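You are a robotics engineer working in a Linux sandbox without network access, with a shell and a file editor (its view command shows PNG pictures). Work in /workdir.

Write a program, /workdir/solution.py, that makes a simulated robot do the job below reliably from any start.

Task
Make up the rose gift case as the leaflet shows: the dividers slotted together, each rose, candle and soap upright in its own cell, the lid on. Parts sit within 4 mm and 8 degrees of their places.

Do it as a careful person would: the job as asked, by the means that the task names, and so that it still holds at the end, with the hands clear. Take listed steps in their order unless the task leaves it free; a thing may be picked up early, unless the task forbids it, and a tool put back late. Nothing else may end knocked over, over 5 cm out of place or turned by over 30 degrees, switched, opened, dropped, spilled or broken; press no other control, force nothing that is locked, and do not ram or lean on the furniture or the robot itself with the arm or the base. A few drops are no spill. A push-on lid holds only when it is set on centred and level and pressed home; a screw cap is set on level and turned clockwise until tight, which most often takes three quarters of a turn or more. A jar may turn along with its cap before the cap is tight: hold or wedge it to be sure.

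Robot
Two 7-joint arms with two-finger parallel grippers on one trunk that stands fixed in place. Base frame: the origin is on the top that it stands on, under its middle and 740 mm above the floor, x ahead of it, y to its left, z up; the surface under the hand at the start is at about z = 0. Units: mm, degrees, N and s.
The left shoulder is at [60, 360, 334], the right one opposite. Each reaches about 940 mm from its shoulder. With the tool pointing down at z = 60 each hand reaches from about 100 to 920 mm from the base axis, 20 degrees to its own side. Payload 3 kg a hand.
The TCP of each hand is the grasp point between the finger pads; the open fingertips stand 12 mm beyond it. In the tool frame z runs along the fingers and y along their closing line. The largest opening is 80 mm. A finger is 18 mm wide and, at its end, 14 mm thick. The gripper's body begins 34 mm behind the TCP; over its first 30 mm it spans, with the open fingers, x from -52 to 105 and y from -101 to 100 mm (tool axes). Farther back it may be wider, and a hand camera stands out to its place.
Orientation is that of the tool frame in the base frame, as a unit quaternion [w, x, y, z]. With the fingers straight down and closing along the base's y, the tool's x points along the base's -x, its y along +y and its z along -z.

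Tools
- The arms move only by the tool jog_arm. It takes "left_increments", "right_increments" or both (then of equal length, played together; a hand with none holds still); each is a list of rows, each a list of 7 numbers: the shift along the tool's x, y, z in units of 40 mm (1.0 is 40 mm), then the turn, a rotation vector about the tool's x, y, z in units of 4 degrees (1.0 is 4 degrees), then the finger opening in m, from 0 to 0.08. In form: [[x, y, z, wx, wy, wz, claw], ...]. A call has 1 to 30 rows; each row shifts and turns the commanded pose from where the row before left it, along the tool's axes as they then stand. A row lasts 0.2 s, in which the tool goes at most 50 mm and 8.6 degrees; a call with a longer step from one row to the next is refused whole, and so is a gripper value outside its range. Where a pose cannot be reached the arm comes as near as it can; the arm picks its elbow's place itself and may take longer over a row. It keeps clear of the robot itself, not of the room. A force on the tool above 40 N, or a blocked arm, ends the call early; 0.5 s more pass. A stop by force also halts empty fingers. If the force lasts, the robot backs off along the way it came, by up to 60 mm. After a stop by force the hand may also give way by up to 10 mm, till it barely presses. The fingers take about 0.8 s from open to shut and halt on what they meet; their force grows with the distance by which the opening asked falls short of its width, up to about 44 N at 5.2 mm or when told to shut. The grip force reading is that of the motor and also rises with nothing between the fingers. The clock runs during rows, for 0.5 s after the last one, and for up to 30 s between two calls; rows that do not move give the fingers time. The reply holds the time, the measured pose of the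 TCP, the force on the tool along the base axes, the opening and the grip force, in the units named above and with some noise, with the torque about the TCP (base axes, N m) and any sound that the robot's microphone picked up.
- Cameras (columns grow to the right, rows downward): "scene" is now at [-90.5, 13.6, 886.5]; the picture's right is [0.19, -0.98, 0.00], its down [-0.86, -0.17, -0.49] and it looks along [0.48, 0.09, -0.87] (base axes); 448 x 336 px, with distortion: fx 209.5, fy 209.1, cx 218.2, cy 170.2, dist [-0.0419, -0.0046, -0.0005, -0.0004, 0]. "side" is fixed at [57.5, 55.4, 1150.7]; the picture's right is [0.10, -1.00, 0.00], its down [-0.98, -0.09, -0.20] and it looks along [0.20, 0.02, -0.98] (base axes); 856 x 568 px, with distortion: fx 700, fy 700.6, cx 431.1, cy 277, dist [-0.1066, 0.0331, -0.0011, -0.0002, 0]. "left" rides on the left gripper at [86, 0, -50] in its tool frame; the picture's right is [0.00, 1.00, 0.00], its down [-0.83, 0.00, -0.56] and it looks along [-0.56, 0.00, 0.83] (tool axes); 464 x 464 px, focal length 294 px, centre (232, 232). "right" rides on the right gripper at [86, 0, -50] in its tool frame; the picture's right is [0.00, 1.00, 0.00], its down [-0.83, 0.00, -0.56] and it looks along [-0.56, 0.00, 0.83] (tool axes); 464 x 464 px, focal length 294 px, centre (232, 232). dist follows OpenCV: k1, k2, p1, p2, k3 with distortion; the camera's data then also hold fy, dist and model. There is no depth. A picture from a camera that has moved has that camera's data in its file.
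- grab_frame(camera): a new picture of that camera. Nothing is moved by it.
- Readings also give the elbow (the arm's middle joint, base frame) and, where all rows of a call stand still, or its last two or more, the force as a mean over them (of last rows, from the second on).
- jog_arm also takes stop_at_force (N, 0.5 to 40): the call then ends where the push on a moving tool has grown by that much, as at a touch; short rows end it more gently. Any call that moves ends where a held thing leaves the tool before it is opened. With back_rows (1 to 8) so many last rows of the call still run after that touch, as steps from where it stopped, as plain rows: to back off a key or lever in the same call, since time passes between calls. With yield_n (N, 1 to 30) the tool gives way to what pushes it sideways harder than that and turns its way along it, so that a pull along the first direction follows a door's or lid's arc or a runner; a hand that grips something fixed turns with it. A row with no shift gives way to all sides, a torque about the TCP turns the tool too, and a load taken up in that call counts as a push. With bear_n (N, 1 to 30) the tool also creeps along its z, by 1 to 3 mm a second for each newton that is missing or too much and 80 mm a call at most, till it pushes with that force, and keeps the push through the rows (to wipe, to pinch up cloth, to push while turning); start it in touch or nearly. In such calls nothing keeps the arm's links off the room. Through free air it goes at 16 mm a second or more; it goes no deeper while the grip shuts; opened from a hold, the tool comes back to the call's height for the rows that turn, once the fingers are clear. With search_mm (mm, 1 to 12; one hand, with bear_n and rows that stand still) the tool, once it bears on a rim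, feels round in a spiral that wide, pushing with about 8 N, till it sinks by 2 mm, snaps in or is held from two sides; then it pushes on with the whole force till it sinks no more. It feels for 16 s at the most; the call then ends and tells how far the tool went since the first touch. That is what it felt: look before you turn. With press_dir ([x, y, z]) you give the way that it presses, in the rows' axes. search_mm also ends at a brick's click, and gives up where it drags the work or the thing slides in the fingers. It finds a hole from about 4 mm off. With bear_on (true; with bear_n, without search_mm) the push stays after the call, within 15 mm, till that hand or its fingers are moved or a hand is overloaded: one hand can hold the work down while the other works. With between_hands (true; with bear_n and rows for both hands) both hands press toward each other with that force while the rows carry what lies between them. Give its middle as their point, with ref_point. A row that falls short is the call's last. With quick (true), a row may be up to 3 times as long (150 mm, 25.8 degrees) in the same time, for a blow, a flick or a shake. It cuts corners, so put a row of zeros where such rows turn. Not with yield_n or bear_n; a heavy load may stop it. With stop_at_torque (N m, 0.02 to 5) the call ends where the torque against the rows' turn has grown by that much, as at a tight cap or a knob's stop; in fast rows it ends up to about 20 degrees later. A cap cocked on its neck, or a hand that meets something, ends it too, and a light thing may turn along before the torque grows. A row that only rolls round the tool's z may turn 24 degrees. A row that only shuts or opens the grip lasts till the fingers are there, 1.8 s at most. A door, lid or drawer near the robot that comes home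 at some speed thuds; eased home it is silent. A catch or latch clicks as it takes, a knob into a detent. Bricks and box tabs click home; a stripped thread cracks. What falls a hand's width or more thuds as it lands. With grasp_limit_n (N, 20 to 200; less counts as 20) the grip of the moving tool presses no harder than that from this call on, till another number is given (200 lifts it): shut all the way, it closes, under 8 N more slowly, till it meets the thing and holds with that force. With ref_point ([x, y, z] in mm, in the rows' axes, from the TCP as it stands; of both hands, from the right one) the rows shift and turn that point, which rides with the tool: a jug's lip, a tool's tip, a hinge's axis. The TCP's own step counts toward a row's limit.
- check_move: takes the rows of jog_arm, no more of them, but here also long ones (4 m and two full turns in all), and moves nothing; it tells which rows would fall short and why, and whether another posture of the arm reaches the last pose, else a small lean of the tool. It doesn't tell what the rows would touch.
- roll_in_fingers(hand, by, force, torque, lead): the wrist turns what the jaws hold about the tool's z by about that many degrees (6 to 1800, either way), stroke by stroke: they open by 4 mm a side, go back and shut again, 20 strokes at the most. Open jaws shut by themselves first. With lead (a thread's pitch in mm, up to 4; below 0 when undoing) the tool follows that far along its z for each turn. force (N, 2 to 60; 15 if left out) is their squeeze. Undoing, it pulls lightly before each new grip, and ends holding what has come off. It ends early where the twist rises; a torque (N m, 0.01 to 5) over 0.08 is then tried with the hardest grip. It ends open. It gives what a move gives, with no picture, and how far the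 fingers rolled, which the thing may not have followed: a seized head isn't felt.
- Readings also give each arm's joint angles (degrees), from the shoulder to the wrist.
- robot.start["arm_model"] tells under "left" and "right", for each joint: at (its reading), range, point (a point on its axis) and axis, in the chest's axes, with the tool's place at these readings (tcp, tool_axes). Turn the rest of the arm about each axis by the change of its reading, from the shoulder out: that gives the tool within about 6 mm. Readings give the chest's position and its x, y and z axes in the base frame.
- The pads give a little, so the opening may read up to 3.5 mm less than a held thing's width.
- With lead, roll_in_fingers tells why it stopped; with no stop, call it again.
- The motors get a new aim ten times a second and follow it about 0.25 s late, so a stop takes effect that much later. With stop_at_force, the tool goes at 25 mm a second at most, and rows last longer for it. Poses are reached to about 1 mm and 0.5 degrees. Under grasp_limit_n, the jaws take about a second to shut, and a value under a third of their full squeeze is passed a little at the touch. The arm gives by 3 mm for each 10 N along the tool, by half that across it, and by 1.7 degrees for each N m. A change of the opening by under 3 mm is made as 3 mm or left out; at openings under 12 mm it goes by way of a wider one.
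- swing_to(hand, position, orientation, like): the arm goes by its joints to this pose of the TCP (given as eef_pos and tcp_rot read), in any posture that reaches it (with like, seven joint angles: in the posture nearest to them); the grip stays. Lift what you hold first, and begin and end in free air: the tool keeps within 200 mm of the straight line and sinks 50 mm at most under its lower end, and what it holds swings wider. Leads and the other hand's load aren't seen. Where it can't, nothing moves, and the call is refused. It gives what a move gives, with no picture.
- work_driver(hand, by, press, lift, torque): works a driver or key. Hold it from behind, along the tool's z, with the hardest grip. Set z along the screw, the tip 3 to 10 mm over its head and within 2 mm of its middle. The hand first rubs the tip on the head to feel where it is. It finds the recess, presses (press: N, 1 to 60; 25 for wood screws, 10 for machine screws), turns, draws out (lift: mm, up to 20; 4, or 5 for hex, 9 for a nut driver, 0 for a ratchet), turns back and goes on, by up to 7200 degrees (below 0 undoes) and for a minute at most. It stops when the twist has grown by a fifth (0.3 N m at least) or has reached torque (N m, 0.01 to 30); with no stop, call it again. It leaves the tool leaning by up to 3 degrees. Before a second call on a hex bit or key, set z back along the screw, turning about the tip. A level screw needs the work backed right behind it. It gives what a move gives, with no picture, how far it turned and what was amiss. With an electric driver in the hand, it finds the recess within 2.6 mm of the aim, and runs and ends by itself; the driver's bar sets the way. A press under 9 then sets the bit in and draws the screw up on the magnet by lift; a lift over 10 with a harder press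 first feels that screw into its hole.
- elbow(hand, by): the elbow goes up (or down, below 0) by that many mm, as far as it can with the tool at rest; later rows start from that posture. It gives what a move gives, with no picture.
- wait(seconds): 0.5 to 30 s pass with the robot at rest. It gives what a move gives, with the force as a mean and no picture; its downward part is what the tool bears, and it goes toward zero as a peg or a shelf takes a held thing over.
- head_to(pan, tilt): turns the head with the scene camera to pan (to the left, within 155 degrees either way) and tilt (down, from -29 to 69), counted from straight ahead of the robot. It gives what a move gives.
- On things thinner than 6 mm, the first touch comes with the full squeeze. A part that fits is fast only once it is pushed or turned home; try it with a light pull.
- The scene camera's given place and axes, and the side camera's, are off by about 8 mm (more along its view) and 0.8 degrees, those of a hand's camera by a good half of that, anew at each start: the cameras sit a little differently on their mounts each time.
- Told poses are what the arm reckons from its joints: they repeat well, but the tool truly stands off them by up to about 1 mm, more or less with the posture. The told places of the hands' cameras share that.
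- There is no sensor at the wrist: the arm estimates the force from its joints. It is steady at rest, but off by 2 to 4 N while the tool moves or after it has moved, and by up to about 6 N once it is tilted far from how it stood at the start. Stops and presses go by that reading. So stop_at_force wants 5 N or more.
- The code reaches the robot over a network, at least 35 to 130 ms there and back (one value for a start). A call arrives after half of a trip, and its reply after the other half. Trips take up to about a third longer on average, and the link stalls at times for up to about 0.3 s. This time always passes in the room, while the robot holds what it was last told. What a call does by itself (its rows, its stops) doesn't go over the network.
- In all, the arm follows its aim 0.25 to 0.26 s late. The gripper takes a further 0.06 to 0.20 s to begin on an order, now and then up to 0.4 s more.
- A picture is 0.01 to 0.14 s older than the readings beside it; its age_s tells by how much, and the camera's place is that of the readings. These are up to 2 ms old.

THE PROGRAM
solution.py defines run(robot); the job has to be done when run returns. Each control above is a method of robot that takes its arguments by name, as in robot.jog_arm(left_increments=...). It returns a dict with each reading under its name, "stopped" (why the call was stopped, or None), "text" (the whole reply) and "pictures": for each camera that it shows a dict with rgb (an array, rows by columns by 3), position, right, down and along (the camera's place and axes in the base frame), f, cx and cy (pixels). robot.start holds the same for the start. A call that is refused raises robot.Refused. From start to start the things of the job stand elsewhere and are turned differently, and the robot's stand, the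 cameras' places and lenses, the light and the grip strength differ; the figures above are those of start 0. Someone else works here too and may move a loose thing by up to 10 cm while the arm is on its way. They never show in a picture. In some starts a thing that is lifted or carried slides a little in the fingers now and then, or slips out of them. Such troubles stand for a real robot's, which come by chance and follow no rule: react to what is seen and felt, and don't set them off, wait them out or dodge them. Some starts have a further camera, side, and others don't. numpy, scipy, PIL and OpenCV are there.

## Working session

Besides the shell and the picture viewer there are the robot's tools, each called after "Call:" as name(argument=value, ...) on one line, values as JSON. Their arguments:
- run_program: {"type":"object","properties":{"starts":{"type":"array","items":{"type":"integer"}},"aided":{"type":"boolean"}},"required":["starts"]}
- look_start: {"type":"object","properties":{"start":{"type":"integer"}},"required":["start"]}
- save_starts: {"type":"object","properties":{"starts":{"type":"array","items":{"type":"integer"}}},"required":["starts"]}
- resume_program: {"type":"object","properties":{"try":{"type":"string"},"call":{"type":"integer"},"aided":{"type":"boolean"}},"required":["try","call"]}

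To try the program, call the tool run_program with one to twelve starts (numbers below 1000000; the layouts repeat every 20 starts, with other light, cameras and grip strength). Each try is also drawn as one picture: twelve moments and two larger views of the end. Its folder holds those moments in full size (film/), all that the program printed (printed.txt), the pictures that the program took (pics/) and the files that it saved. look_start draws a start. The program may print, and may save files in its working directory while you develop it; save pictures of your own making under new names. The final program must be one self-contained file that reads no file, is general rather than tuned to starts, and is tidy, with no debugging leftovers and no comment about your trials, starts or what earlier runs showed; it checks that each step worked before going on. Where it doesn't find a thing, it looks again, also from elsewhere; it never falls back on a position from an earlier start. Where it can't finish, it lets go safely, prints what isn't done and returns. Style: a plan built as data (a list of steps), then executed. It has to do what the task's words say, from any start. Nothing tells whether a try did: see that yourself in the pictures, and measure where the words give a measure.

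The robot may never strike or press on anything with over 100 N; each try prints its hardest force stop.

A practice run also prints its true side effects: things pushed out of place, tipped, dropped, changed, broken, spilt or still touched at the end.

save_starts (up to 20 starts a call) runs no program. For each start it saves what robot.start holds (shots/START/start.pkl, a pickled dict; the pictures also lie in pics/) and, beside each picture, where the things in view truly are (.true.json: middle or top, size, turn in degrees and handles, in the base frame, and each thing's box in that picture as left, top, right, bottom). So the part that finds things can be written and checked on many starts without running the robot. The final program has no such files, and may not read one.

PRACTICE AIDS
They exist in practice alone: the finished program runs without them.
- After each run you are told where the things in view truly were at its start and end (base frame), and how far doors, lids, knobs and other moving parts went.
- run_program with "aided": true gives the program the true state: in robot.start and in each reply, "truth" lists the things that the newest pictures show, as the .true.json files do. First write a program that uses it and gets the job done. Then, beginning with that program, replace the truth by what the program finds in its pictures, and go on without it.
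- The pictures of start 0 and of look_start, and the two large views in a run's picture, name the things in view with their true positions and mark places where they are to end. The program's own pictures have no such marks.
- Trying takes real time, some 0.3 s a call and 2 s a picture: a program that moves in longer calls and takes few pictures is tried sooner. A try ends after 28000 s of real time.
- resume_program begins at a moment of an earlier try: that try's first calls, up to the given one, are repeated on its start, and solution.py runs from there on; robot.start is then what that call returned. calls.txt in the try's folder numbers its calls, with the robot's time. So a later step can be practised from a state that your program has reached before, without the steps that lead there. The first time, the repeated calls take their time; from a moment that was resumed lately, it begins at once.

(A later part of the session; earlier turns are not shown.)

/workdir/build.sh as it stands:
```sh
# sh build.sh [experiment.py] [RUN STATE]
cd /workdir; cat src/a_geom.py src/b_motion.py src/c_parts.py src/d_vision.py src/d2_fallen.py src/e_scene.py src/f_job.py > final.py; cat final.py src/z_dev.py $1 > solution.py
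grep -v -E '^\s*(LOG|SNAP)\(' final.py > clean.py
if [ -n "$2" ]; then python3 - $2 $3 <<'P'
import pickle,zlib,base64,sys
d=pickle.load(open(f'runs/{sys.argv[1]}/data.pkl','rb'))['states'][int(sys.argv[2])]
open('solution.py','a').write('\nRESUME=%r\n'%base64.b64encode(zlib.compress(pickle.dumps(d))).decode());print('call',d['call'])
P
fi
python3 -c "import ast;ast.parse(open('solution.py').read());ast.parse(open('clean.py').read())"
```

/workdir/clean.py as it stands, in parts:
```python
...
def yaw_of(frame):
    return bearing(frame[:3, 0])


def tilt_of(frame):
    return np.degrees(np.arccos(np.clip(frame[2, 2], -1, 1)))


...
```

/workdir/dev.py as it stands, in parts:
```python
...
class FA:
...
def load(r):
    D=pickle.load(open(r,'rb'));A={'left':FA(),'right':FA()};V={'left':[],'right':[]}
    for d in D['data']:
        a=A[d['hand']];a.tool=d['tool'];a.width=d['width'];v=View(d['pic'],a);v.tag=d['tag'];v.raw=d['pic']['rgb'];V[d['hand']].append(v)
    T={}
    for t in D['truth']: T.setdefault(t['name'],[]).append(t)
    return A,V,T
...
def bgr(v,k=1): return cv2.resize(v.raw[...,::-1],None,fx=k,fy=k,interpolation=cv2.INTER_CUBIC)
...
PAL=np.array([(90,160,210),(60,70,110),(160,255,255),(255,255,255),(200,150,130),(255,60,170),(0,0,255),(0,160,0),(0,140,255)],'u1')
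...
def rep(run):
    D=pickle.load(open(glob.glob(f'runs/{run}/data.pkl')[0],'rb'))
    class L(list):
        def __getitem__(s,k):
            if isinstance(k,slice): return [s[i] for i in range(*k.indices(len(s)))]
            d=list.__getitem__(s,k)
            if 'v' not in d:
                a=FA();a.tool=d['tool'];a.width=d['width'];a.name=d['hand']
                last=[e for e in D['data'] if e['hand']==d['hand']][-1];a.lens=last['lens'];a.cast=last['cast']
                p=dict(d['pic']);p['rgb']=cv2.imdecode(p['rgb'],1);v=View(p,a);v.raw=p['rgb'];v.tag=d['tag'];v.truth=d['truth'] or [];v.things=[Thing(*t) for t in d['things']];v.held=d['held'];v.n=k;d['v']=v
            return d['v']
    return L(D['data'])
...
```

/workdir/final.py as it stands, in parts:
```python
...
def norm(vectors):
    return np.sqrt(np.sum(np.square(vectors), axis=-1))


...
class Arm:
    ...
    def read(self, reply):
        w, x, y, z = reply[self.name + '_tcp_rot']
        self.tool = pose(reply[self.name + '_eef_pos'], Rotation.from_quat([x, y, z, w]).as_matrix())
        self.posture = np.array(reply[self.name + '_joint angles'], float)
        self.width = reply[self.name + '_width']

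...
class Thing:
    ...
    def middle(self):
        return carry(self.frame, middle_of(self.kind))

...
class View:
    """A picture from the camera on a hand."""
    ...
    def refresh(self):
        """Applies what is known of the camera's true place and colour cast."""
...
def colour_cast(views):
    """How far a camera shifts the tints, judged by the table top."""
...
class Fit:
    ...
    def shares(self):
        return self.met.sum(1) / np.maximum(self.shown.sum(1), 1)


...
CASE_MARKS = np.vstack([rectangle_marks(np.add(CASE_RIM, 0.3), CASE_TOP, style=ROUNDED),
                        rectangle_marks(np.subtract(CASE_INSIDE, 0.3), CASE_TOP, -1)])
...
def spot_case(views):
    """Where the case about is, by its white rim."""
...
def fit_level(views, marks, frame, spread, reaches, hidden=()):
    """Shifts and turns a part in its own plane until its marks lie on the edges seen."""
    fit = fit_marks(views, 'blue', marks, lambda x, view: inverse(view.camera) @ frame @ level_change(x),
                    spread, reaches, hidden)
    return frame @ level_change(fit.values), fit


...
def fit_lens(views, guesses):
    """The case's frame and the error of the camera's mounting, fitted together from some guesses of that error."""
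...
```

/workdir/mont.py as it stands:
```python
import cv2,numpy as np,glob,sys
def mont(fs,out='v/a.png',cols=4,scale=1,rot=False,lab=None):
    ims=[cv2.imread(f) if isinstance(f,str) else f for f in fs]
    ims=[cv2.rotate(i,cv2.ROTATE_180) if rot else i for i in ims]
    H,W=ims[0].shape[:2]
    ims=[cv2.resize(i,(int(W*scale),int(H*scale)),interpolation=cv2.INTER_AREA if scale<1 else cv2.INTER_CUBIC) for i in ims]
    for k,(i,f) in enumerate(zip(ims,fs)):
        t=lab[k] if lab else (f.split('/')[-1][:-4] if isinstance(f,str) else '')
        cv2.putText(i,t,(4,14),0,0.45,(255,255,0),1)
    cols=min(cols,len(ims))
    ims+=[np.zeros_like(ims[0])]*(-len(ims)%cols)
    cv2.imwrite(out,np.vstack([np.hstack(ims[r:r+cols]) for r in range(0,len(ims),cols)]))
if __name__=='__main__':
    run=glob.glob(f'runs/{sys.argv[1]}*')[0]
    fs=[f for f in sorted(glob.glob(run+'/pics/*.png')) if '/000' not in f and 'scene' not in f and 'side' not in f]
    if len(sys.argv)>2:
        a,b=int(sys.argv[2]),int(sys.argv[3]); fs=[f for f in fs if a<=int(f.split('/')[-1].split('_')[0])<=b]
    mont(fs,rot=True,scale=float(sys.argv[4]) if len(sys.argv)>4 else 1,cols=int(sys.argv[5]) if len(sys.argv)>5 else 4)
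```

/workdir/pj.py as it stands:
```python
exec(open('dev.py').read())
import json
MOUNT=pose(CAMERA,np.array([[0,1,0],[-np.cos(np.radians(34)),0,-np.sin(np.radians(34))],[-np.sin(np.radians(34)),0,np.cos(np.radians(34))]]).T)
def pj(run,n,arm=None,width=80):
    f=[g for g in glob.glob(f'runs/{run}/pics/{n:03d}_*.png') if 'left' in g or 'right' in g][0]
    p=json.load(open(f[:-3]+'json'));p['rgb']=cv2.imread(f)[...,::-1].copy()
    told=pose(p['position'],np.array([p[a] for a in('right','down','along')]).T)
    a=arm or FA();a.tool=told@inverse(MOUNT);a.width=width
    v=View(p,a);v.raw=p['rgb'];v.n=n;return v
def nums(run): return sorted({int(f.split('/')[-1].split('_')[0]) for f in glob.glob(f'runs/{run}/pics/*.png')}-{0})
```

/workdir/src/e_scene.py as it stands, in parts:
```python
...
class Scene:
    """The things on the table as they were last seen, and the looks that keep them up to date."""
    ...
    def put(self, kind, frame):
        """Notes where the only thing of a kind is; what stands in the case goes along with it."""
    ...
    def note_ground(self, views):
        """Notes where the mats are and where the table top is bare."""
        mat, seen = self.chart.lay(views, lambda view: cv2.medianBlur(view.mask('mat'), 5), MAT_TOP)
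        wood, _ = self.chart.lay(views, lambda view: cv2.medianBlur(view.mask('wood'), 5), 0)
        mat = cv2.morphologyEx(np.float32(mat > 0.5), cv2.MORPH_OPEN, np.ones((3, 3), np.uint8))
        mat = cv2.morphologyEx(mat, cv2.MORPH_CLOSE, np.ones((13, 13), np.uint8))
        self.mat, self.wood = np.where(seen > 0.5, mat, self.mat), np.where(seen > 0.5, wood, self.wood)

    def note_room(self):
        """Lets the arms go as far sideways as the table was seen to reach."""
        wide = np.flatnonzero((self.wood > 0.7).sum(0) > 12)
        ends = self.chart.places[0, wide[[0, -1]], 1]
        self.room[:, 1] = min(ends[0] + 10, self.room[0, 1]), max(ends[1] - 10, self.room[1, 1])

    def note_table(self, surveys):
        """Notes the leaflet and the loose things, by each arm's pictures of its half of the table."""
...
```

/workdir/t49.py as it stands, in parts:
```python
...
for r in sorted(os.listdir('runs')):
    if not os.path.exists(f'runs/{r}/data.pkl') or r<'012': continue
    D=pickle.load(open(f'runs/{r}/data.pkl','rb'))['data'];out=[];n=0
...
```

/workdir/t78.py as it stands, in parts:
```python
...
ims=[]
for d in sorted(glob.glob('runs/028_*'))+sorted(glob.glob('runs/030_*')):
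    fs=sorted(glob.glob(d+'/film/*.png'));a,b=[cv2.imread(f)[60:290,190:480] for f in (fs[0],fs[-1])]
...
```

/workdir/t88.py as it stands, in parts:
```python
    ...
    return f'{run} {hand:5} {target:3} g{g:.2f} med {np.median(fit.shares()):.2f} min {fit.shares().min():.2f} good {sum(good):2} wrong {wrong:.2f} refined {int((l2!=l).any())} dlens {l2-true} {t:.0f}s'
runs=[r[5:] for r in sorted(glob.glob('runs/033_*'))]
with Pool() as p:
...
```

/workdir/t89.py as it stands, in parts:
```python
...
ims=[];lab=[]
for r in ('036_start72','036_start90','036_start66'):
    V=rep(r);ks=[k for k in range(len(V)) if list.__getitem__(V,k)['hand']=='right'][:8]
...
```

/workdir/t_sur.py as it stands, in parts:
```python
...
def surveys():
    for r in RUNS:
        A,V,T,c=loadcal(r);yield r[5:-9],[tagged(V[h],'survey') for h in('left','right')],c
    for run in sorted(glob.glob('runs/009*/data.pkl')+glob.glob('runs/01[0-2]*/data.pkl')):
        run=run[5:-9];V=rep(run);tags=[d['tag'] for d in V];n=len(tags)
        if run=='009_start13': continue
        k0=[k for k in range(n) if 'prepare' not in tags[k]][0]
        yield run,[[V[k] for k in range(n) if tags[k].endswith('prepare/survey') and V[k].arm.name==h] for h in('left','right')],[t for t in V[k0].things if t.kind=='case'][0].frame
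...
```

View /workdir/v/a.png

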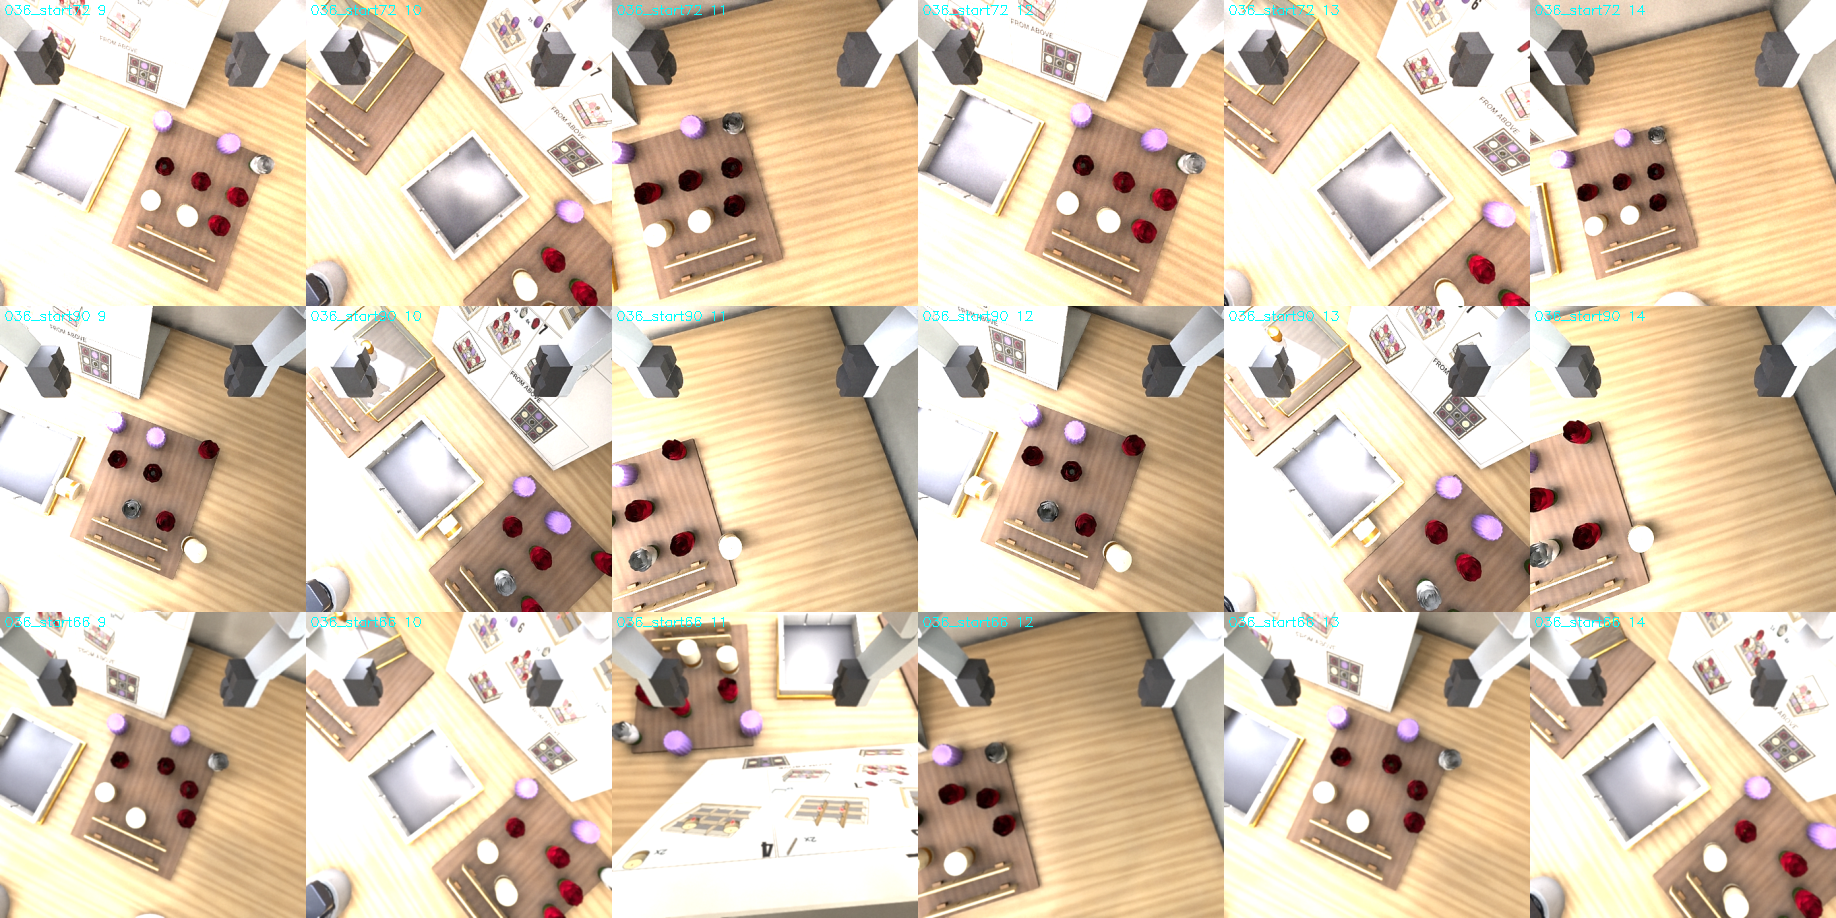

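```bash
cd /workdir; cat > solution.py <<'E'
def run(robot):
    print(robot.start['text'][:1500])
E
cat > t90.py <<'E'
exec(open('pj.py').read())
run='035_start94';A={'left':FA(),'right':FA()}
import json
N=nums(run);hand=lambda n:'left' if glob.glob(f'runs/{run}/pics/{n:03d}_left.png') else 'right'
for h in A:
    ns=[n for n in N if hand(n)==h][3:8];views=[pj(run,n,A[h]) for n in ns]
    f,A[h].lens,fit=fit_lens(views,np.random.default_rng(0).normal(0,[4,4,9,.3,.3,.3],(20,6)));print(h,f[:2,3],fit.shares())
for n in N[16:]:
    v=pj(run,n,A[hand(n)],20)
    g,fit=fit_level([v],CASE_MARKS,f,[20,20,10],(14,8,4,3,3))
    if fit.met.sum()>110 and fit.shares()[0]>.6: print(n,hand(n)[0],v.eye.round(),g[:2,3].round(1),end=' | ');f=g
E
python3 t90.py
```

```text
left [388.13 103.79] [0.96 0.98 0.97 0.97 0.96]
right [387.31 102.59] [0.95 0.98 0.97 0.96 0.97]
125 r [508.  45. 118.] [387.5 102.5] | 128 r [508.  45. 146.] [387.3 102.5] | 131 r [508.  45. 174.] [387.4 102.5] | 148 r [421.  17. 246.] [379.9  98.3] | 152 r [352. 136. 247.] [379.1  98.8] | 156 r [349. 135. 276.] [379.8  98.6] | 161 r [437.  72. 274.] [380.1  98.3] | 165 r [344. 133. 246.] [379.3  98.6] | 169 r [413.  15. 246.] [379.9  98.5] | 240 r [292. 145. 139.] [380.   98.7] | 252 r [359. 186. 247.] [380.   98.7] | 256 r [427.  68. 247.] [380.5  98.2] | 287 l [388. 232. 146.] [381.1  99.6] | 298 l [320. 170. 257.] [380.5  99.6] | 303 l [393.  45. 256.] [380.8  99.8] | 333 l [453. 236. 127.] [380.7  99.3] | 336 l [452. 236. 155.] [380.7  99. ] | 348 l [380. 153. 258.] [380.5  99.1] | 353 l [450.  30. 255.] [380.7  99.3] | 399 l [327. 115. 182.] [380.3  99.8] | 443 r [ 489. -256.  303.] [377.3  97.4] | 466 r [298.   6. 152.] [378.9  98.5] | 478 r [372.  47. 173.] [379.3  98.3] | 486 r [ 478. -174.  303.] [377.5  98.1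] | 552 r [311.  58. 153.] [379.7  98.2] | 564 r [387. 100. 172.] [380.1  98.6] | 588 r [237.  21. 151.] [379.1  99.4] | 599 r [312.  63. 170.] [379.1  99. ] | 630 l [291. 241. 160.] [381.3  99.6] | 641 l [342. 170. 180.] [380.7  99.9] | 650 l [ 283. -144.  313.] [379.9  99.7] | 771 l [328. 116. 180.] [380.4 100. ] | 787 l [385. 100. 179.] [380.5  99.3] | 833 l [405. 181. 201.] [380.5  99.4] | 846 l [421.  38. 293.] [380.6  99.6] | 850 l [350. 160. 296.] [380.6  99.3] | 
```

Call:
resume_program(try="035_start77", call=393)

```text
start 77: the program ran to its end; ended at 493 s after 0 calls; force stops 0; side effects: giftcase candle3 is still touched; picture: runs/037_start77/film.png
truly, at the start (base frame, mm): gift case middle [376.0, 53.0, 16.0], turned -83.0 degrees; long divider middle [214.0, 305.0, 21.0], turned -74.0 degrees; short divider middle [230.0, -230.0, 21.0], turned -90.0 degrees; long divider middle [252.0, 316.0, 21.0], turned -74.0 degrees; short divider middle [270.0, -230.0, 21.0], turned -90.0 degrees; votive candle middle [419.0, -94.0, 24.0], turned 6.0 degrees; votive candle middle [330.0, -230.0, 28.0], turned -90.0 degrees; rose bloom middle [341.0, -332.0, 29.0], turned -37.0 degrees; rose bloom middle [403.0, -152.0, 29.0], turned -90.0 degrees; rose bloom middle [403.0, -230.0, 29.0], turned -90.0 degrees; rose bloom middle [488.0, -294.0, 29.0], turned -179.0 degrees; round soap middle [492.0, -141.0, 27.0], turned 120.0 degrees; round soap middle [497.0, -221.0, 27.0], turned -118.0 degrees; rose bloom middle [470.0, -383.0, 18.0], turned -1.0 degrees; clear case lid middle [387.0, 354.0, 48.0], turned -74.0 degrees; gift case trimmings board middle [360.0, -230.0, 9.0], turned -90.0 degrees
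truly, at the end (base frame, mm): gift case middle [376.0, 53.0, 16.0], turned -83.0 degrees; long divider middle [403.0, 57.0, 18.0], turned -83.0 degrees; short divider middle [379.0, 24.0, 18.0], turned -173.0 degrees; long divider middle [349.0, 50.0, 18.0], turned -83.0 degrees; short divider middle [372.0, 83.0, 18.0], turned 7.0 degrees; votive candle middle [340.0, 599.0, 79.0], turned 123.0 degrees; votive candle middle [370.0, 114.0, 25.0], turned -71.0 degrees; rose bloom middle [341.0, -332.0, 29.0], turned -37.0 degrees; rose bloom middle [403.0, -152.0, 29.0], turned -90.0 degrees; rose bloom middle [403.0, -230.0, 29.0], turned -90.0 degrees; rose bloom middle [488.0, -294.0, 29.0], turned -179.0 degrees; round soap middle [492.0, -141.0, 27.0], turned 121.0 degrees; round soap middle [497.0, -221.0, 27.0], turned -118.0 degrees; rose bloom middle [470.0, -383.0, 18.0], turned -1.0 degrees; clear case lid middle [387.0, 354.0, 48.0], turned -74.0 degrees; gift case parts board middle [339.0, 340.0, 9.0], turned -74.0 degrees
time_s: 493.2
left_eef_pos: [339.8, 598.9, 99.5]
left_tcp_rot: [-0.064, 0.705, 0.703, 0.062]
left_force: [-0.3, -0.6, 1.6]
left_ft_torque: [0.05, 0.1, 0.16]
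left_width: 37.0
left_grip_force: 17.7
left_joint angles: [-140.2, 80.7, 85.4, 157.8, -100.5, 82.9, -71.4]
left_elbow: [-128.0, 622.8, 379.0]
right_eef_pos: [400.5, -468.9, 559.9]
right_tcp_rot: [0.0, 0.173, 0.985, 0.0]
right_force: [1.8, 2.2, -0.4]
right_ft_torque: [-0.18, 0.2, -0.04]
right_width: 12.3
right_grip_force: 0.1
right_joint angles: [-128.5, 50.7, 142.5, 114.6, -29.5, 107.2, 36.0]
right_elbow: [-26.9, -549.9, 585.0]
left joints allow a turn about the tool's z of: [130.0, -190.0]
chest position: [-0.1, -0.2, 334.0]
chest axes: [[1.0, 0.0, 0.0], [0.0, 1.0, 0.0], [0.0, 0.0, 1.0]]
head pan, tilt: [10.8, 61.4]
```

```bash
cd /workdir; sh build.sh; cp clean.py solution.py; wc -l solution.py; cp -r src src_036; grep -n -E 'TROUBLE|leaflet|white' runs/036_start89/log.txt | cut -c1-160 | head -40
cat > t91.py <<'E'
exec(open('dev.py').read())
for r in ('036_start89','036_start81','036_start66','036_start93'):
    D=pickle.load(open(f'runs/{r}/data.pkl','rb'));s=D['states'][0]
    print(r,s['room'][:,1],[a['cast'] for a in s['arms']])
    for t in s['things']: print('   ',t[0],t[1][:3,3].round(),round(yaw_of(t[1])),round(tilt_of(t[1])),end=';')
    print()
V=rep('036_start89');ks=[k for k in range(len(V)) if list.__getitem__(V,k)['hand']=='right'][:3]+[0,1,2]
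ims=[bgr(V[k]) for k in ks]+[PAL[V[k].labels] for k in ks]
mont(ims,cols=6,scale=.66,rot=True)
E
python3 t91.py
```

```text
2540 solution.py
53:leaflet 0.84 [ 690. -572.    0.] 2.0
55:[-755.  770.] [('case', 312.0, 38.0, 0.0, 0), ('leaflet', 690.0, -572.0, 0.0, 0), ('lid', 384.0, 392.0, 5.0, 2), ('long divider', 224.0, 300.0, 21.0, 0), ('l
265:found [('red rose', 348.0, -216.0, 28.0, 0), ('red rose', 398.0, -396.0, 28.0, 0), ('red rose', 283.0, -390.0, 28.0, 0), ('red rose', 343.0, -323.0, 28.0, 0
399:TROUBLE the soap is off its place 
496:===== white rose at (0, 0)
510:TROUBLE the white rose is not where it was 
511:===== white rose at (0, 0)
522:TROUBLE the white rose is not where it was 
523:===== white rose at (0, 0)
542:in the case white rose 0.45 [303.   25.6  25.9] 88.51
559:TROUBLE no white rose is to be seen 
560:===== white rose at (0, 0)
588:in the case white rose 0.41 [301.1  26.5  26.4] 87.98
607:TROUBLE no white rose is to be seen 
608:===== white rose at (0, 0)
627:in the case white rose 0.54 [264.5  98.   21.6] 81.04
638:===== white rose at (0, 0)
649:TROUBLE the white rose is not where it was 
650:===== white rose at (0, 0)
683:in the case white rose 0.48 [302.6  26.9  29.5] 98.6
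700:TROUBLE no white rose is to be seen 
701:===== white rose at (0, 0)
724:in the case white rose 0.5 [247.6 -11.4  24.7] 70.06
742:TROUBLE no white rose is to be seen 
743:===== white rose at (0, 0)
765:in the case white rose 0.44 [249.2  -4.6  24.7] 75.62
782:TROUBLE no white rose is to be seen 
783:===== white rose at (0, 0)
803:in the case white rose 0.49 [353.1 -28.5  26.6] 41.98
822:TROUBLE no white rose is to be seen 
823:===== white rose at (0, 0)
834:TROUBLE the left hand cannot look at [687. 172.   0.] 
848:in the case white rose 0.5 [355.4 -25.5  23.1] 44.33
868:TROUBLE no white rose is to be seen 
869:===== white rose at (0, 0)
875:TROUBLE the left arm stopped (left hand): the force on the tool passed its limit at 40 N (the readings are from after the stop); the commanded pose is now t
888:in the case white rose 0.5 [354.  -35.2  25.2] 75.16
908:TROUBLE no white rose is to be seen 
909:===== white rose at (0, 0)
926:leaflet 0.79 [510.   0.   0.] 0.0
036_start89 [-755.  770.] [array([ 7.04, -6.82]), array([0.2, 1.5])]
    case [312.  38.   0.] 82 0;    leaflet [ 690. -572.    0.] 2 0;    lid [384. 392.   5.] 175 2;    long divider [224. 300.   8.] 92 0;    long divider [184. 299.   8.] 92 0;    candle [ 232. -150.    7.] 0 17;    candle [506. 197.   4.] 1 12;    short divider [ 221. -280.    8.] 90 0;    short divider [ 182. -280.    8.] 90 0;    red rose [ 283. -392.    8.] 0 0;    red rose [ 343. -325.    8.] 0 0;    red rose [ 399. -398.    8.] 0 0;    red rose [ 348. -218.    8.] 0 0;    soap [ 450. -300.    8.] 0 0;    soap [ 439. -146.    8.] 0 0;    white rose [581. 158.  11.] -2 34;
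036_start81 [-710.  785.] [array([ 1.16, -1.4 ]), array([-3.91,  5.97])]
    case [378.  70.   0.] 91 0;    leaflet [538.   8.   0.] 2 0;    lid [406. 388.   6.] 104 1;    long divider [255. 375.   8.] 102 0;    long divider [216. 367.   8.] 102 0;    short divider [ 228. -232.    8.] 90 0;    short divider [ 268. -232.    8.] 90 0;    red rose [282. -91.  15.] 0 76;    red rose [ 478. -211.    8.] 0 0;    red rose [ 322. -293.    8.] 0 0;    red rose [ 517. -321.   21.] 148 92;    soap [ 401. -287.    8.] 0 0;    soap [ 470. -106.    6.] 0 17;    candle [ 327. -231.    8.] 0 0;    white rose [ 434. -364.   22.] 5 81;    candle [ 327. -154.    8.] 0 0;
036_start66 [-715.  785.] [array([ 0.62, -1.89]), array([-1.59,  5.16])]
    case [313.  49.   0.] 176 0;    leaflet [734. 580.   0.] 0 0;    lid [416. 439.   8.] 79 2;    long divider [252. 331.   8.] 97 0;    long divider [213. 325.   8.] 97 0;    candle [542. 214.   4.] 1 12;    short divider [ 232. -226.    8.] 89 0;    short divider [ 271. -226.    8.] 89 0;    red rose [ 346. -323.    0.] 0 0;    red rose [ 402. -307.    0.] 0 0;    red rose [ 430. -245.    0.] 0 0;    red rose [ 405. -149.    0.] 0 0;    soap [ 506. -248.    0.] 0 0;    soap [ 478. -110.    0.] 0 0;    white rose [ 476. -338.    5.] 1 16;    candle [ 310. -232.    6.] 1 15;    candle [ 330. -161.   11.] -1 36;    candle [311. -60.  20.] 0 66;    candle [361. -61.  24.] 1 85;
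036_start93 [-755.  770.] [array([ 2.68, -4.33]), array([-2.5 ,  1.75])]
    case [234.   4.   0.] 104 0;    leaflet [494.  16.   0.] -2 0;    lid [375. 384.   5.] 53 3;    long divider [207. 298.   8.] 91 0;    short divider [ 215. -299.    8.] 94 0;    short divider [ 175. -302.    8.] 94 0;    red rose [ 280. -373.    8.] 0 0;    red rose [ 353. -418.   19.] 5 81;    red rose [ 339. -272.    8.] 0 0;    red rose [ 332. -154.   15.] 3 72;    soap [ 415. -206.    8.] 0 0;    soap [ 455. -283.    9.] 0 29;    white rose [ 346. -348.    8.] 0 0;    candle [ 260. -298.    8.] 0 0;    candle [ 268. -216.    8.] 0 0;
```

View /workdir/v/a.png

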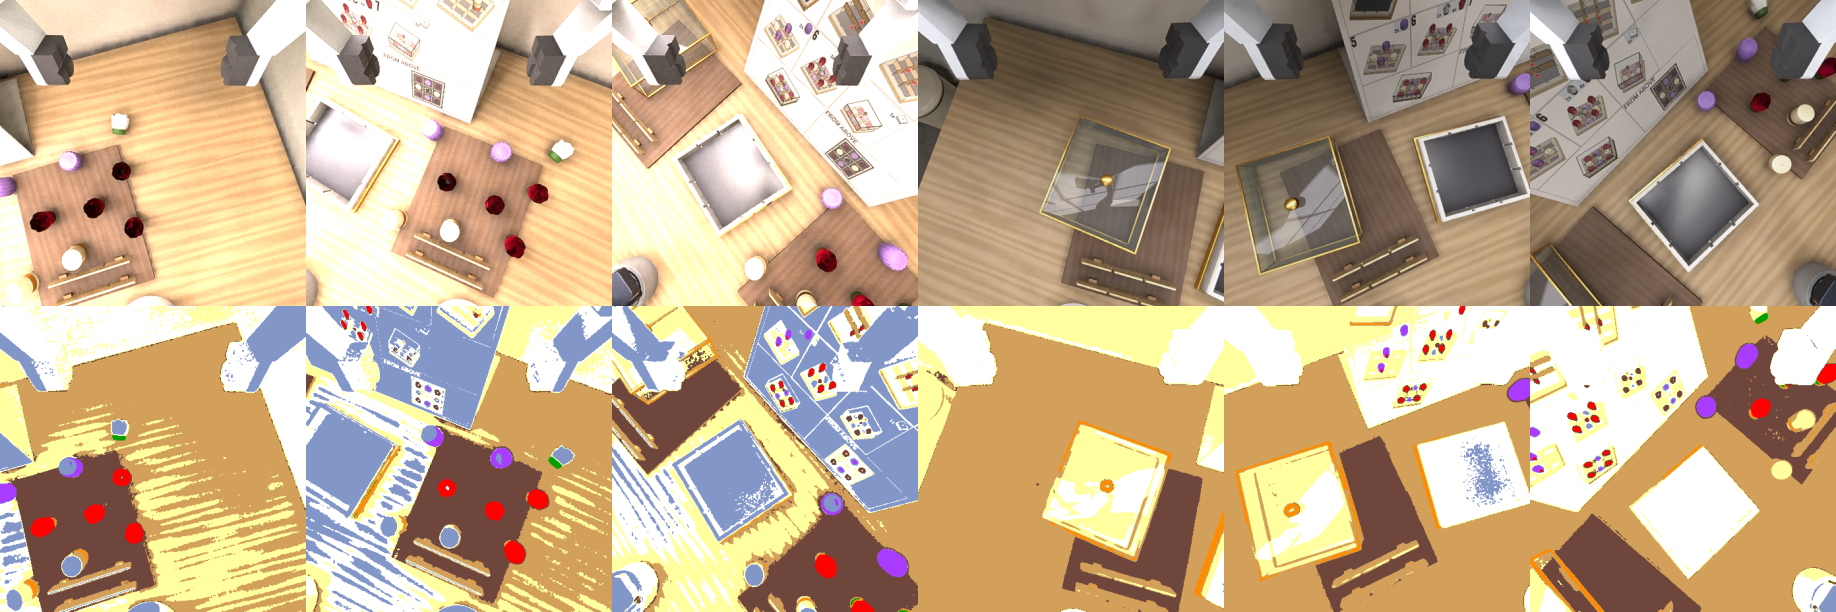

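```bash
cd /workdir; cat > t92.py <<'E'
# overexposure test on recorded runs: python3 t92.py TARGET
exec(open('dev.py').read())
from multiprocessing import Pool
cv2.setNumThreads(1)
TARGET=int(sys.argv[1])
def mk(d,arm,g):
    arm.tool=d['tool'];arm.width=d['width'];p=dict(d['pic']);p['rgb']=(cv2.imdecode(p['rgb'],1)*g).clip(0,255).round().astype('u1');v=View(p,arm);v.raw=p['rgb'];return v
def job(a):
    run,hot=a
    P=pickle.load(open(f'runs/{run}/data.pkl','rb'));D=P['data'];ref=[Thing(*t[:2]) for t in P['states'][0]['things']]
    case=[t for t in ref if t.kind=='case'][0];sc=Scene();surveys=[];out=f'{run} {hot:5}';st=np.zeros(6,int)
    for hand in('left','right'):
        ds=[d for d in D if d['hand']==hand];sv=[cv2.imdecode(d['pic']['rgb'],1)[::4,::4] for d in ds[:8]]
        g=min(np.arange(.4,3,.02),key=lambda g:abs(np.mean([(s*g).clip(0,255).mean() for s in sv])-TARGET)) if hand==hot and TARGET else 1
        arm=FA();survey=[mk(d,arm,g) for d in ds[:8] if 'survey' in d['tag']];arm.cast=colour_cast(survey)
        for v in survey: v.refresh()
        e=norm((spot_case(survey)-case.frame)[:2,3]);close=[mk(d,arm,g) for d in ds[3:5]]
        arm.lens=ds[-1]['lens']
        for v in survey+close: v.refresh()
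        e2=norm((spot_case(close)-case.frame)[:2,3])
        if hand==hot: out+=f' cast {(arm.cast-ds[-1]["cast"]).round(1)} case {e:.0f} {e2:.0f}';st[0]+=e>35;st[1]+=e2>10
        sc.put('case',case.frame);sc.note_ground(survey);surveys.append(survey)
    sc.note_room();sc.note_table(surveys)
    near=lambda t,L:any(o.kind==t.kind and norm((o.middle()-t.middle())[:2])<15 for o in L)
    miss=[t.kind for t in ref if not near(t,sc.things)];ghost=[(t.kind,*t.middle()[:2].round().astype(int).tolist()) for t in sc.things if not near(t,ref)]
    st[2:]=len(miss),len(ghost),'leaflet' in miss,(np.abs(sc.mat-P['states'][0]['mat'])>.5).sum()
    return out+f' mat {st[5]} miss {miss} ghost {ghost}',st
runs=[r[5:] for r in sorted(glob.glob('runs/033_*'))+sorted(glob.glob('runs/030_*'))][:int(sys.argv[2])]
with Pool(2) as p:
    T=0
    for o,st in p.imap(job,[(r,h) for r in runs for h in(('left','right') if TARGET else ('right',))]):
        T=T+st
        if len(sys.argv)>3: print(o,flush=True)
    print('case rough bad, case close bad, missed, ghosts, leaflet missed, mat cells',T)
E
time OMP_NUM_THREADS=1 timeout 570 python3 t92.py 197 12 v
```

```text
033_start60 left  cast [ 2.1 -4.3] case 9 1 mat 16 miss [] ghost []
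033_start60 right cast [ 0.9 -1.4] case 3 1 mat 1002 miss ['leaflet', 'white rose'] ghost [('leaflet', 734, 544), ('candle', 510, -299), ('candle', 558, 309), ('candle', 304, -47)]
033_start62 left  cast [ 1.8 -3.8] case 2 2 mat 1 miss [] ghost []
033_start62 right cast [ 1.1 -2.1] case 2 2 mat 351 miss [] ghost []
033_start63 left  cast [ 1.6 -3.3] case 5 2 mat 2 miss [] ghost [('candle', 395, 411)]
033_start63 right cast [ 1.6 -2.8] case 5 2 mat 148 miss ['leaflet'] ghost [('leaflet', 730, -580), ('candle', 539, 121)]
033_start65 left  cast [ 2.5 -4.1] case 4 1 mat 6 miss [] ghost []
033_start65 right cast [ 1.6 -3.3] case 276 1 mat 255 miss [] ghost []
033_start66 left  cast [ 1.  -2.9] case 2 3 mat 11 miss ['lid'] ghost []
033_start66 right cast [ 0.8 -1.1] case 338 2 mat 1049 miss ['leaflet'] ghost [('leaflet', 734, 576), ('candle', 544, 209), ('candle', 360, -84)]
033_start67 left  cast [7.1 6.2] case 6 3 mat 7513 miss [] ghost []
033_start67 right cast [ 1.  -1.8] case 6 3 mat 417 miss ['leaflet'] ghost [('leaflet', 730, -584), ('candle', 543, 201), ('soap', 664, 201)]
033_start68 left  cast [ 1.9 -4.1] case 12 3 mat 3 miss [] ghost [('candle', 297, 351)]
033_start68 right cast [ 0.9 -2. ] case 273 1 mat 588 miss ['leaflet'] ghost [('leaflet', 734, -580), ('candle', 555, 144)]
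033_start71 left  cast [ 1.8 -3.3] case 3 2 mat 2 miss [] ghost []
033_start71 right cast [ 0.9 -1.4] case 7 2 mat 403 miss [] ghost []
033_start72 left  cast [ 1.8 -3.8] case 9 2 mat 0 miss [] ghost [('candle', 174, 306)]
033_start72 right cast [ 1.3 -2. ] case 7 2 mat 432 miss [] ghost []
033_start73 left  cast [ 1.9 -3.4] case 3 0 mat 35 miss ['leaflet'] ghost [('leaflet', 686, -580), ('candle', 502, -183)]
033_start73 right cast [ 0.6 -1. ] case 4 0 mat 500 miss ['leaflet'] ghost [('leaflet', 686, -580), ('candle', 512, 205)]
033_start78 left  cast [ 2.9 -4.8] case 2 1 mat 71 miss ['leaflet'] ghost [('leaflet', 734, 572), ('long divider', 519, -73), ('candle', 540, -159)]
033_start78 right cast [ 0.7 -1.1] case 7 1 mat 392 miss [] ghost []
033_start79 left  cast [ 2.1 -3.7] case 3 2 mat 53 miss [] ghost []
033_start79 right cast [ 1.  -1.8] case 5 3 mat 161 miss ['candle'] ghost [('white rose', 343, -237)]
case rough bad, case close bad, missed, ghosts, leaflet missed, mat cells [    3     0    11    25     8 13411]
real	2m58.175s
user	5m42.613s
sys	0m1.892s
```

```bash
cd /workdir && ls && wc -l src/*.py clean.py solution.py && cat build.sh && cat t92.py
```

```text
build.sh
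cc.py
clean.py
clean_034.py
dev.py
dev_case.py
e.py
e1.py
e2.py
e3.py
e4.py
e5.py
e6.py
e7.py
e8.py
e9.py
ed.py
ends.py
feas.py
final.py
kin_test.py
lg.sh
lib0.py
lint.py
mont.py
off.py
p1.py
par.sh
pics
pj.py
runs
sets.py
sh.py
shots
show.py
solution.py
src
src_012
src_015
src_016
src_017
src_019
src_026
src_028
src_030
src_033
src_034
src_036
start0
t1.py
t10.py
t11.py
t12.py
t13.py
t14.py
t15.py
t16.py
t17.py
t18.py
t19.py
t2.py
t20.py
t21.py
t22.py
t23.py
t24.py
t25.py
t26.py
t27.py
t28.py
t29.py
t3.py
t30.py
t31.py
t4.py
t40.py
t41.py
t42.py
t43.py
t44.py
t45.py
t46.py
t47.py
t48.py
t49.py
t5.py
t50.py
t51.py
t52.py
t6.py
t60.py
t61.py
t62.py
t63.py
t64.py
t65.py
t7.py
t70.py
t71.py
t72.py
t73.py
t74.py
t75.py
t76.py
t77.py
t78.py
t79.py
t8.py
t80.py
t81.py
t82.py
t83.py
t84.py
t85.py
t86.py
t87.py
t88.py
t89.py
t9.py
t90.py
t91.py
t92.py
t_dbg.py
t_exh.py
t_plan.py
t_plan2.py
t_sur.py
truth.py
v
x
x_gain.py
   273 src/a_geom.py
   406 src/b_motion.py
    78 src/c_parts.py
    74 src/collect.py
   164 src/d2_fallen.py
   609 src/d_vision.py
   331 src/e_scene.py
   710 src/f_job.py
    27 src/probe.py
    76 src/z_dev.py
  2540 clean.py
  2540 solution.py
  7828 total
# sh build.sh [experiment.py] [RUN STATE]
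cd /workdir; cat src/a_geom.py src/b_motion.py src/c_parts.py src/d_vision.py src/d2_fallen.py src/e_scene.py src/f_job.py > final.py; cat final.py src/z_dev.py $1 > solution.py
grep -v -E '^\s*(LOG|SNAP)\(' final.py > clean.py
if [ -n "$2" ]; then python3 - $2 $3 <<'P'
import pickle,zlib,base64,sys
d=pickle.load(open(f'runs/{sys.argv[1]}/data.pkl','rb'))['states'][int(sys.argv[2])]
open('solution.py','a').write('\nRESUME=%r\n'%base64.b64encode(zlib.compress(pickle.dumps(d))).decode());print('call',d['call'])
P
fi
python3 -c "import ast;ast.parse(open('solution.py').read());ast.parse(open('clean.py').read())"
# overexposure test on recorded runs: python3 t92.py TARGET
exec(open('dev.py').read())
from multiprocessing import Pool
cv2.setNumThreads(1)
TARGET=int(sys.argv[1])
def mk(d,arm,g):
    arm.tool=d['tool'];arm.width=d['width'];p=dict(d['pic']);p['rgb']=(cv2.imdecode(p['rgb'],1)*g).clip(0,255).round().astype('u1');v=View(p,arm);v.raw=p['rgb'];return v
def job(a):
    run,hot=a
    P=pickle.load(open(f'runs/{run}/data.pkl','rb'));D=P['data'];ref=[Thing(*t[:2]) for t in P['states'][0]['things']]
    case=[t for t in ref if t.kind=='case'][0];sc=Scene();surveys=[];out=f'{run} {hot:5}';st=np.zeros(6,int)
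    for hand in('left','right'):
        ds=[d for d in D if d['hand']==hand];sv=[cv2.imdecode(d['pic']['rgb'],1)[::4,::4] for d in ds[:8]]
        g=min(np.arange(.4,3,.02),key=lambda g:abs(np.mean([(s*g).clip(0,255).mean() for s in sv])-TARGET)) if hand==hot and TARGET else 1
        arm=FA();survey=[mk(d,arm,g) for d in ds[:8] if 'survey' in d['tag']];arm.cast=colour_cast(survey)
        for v in survey: v.refresh()
        e=norm((spot_case(survey)-case.frame)[:2,3]);close=[mk(d,arm,g) for d in ds[3:5]]
        arm.lens=ds[-1]['lens']
        for v in survey+close: v.refresh()
        e2=norm((spot_case(close)-case.frame)[:2,3])
        if hand==hot: out+=f' cast {(arm.cast-ds[-1]["cast"]).round(1)} case {e:.0f} {e2:.0f}';st[0]+=e>35;st[1]+=e2>10
        sc.put('case',case.frame);sc.note_ground(survey);surveys.append(survey)
    sc.note_room();sc.note_table(surveys)
    near=lambda t,L:any(o.kind==t.kind and norm((o.middle()-t.middle())[:2])<15 for o in L)
    miss=[t.kind for t in ref if not near(t,sc.things)];ghost=[(t.kind,*t.middle()[:2].round().astype(int).tolist()) for t in sc.things if not near(t,ref)]
    st[2:]=len(miss),len(ghost),'leaflet' in miss,(np.abs(sc.mat-P['states'][0]['mat'])>.5).sum()
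    return out+f' mat {st[5]} miss {miss} ghost {ghost}',st
runs=[r[5:] for r in sorted(glob.glob('runs/033_*'))+sorted(glob.glob('runs/030_*'))][:int(sys.argv[2])]
with Pool(2) as p:
    T=0
    for o,st in p.imap(job,[(r,h) for r in runs for h in(('left','right') if TARGET else ('right',))]):
        T=T+st
        if len(sys.argv)>3: print(o,flush=True)
    print('case rough bad, case close bad, missed, ghosts, leaflet missed, mat cells',T)
```

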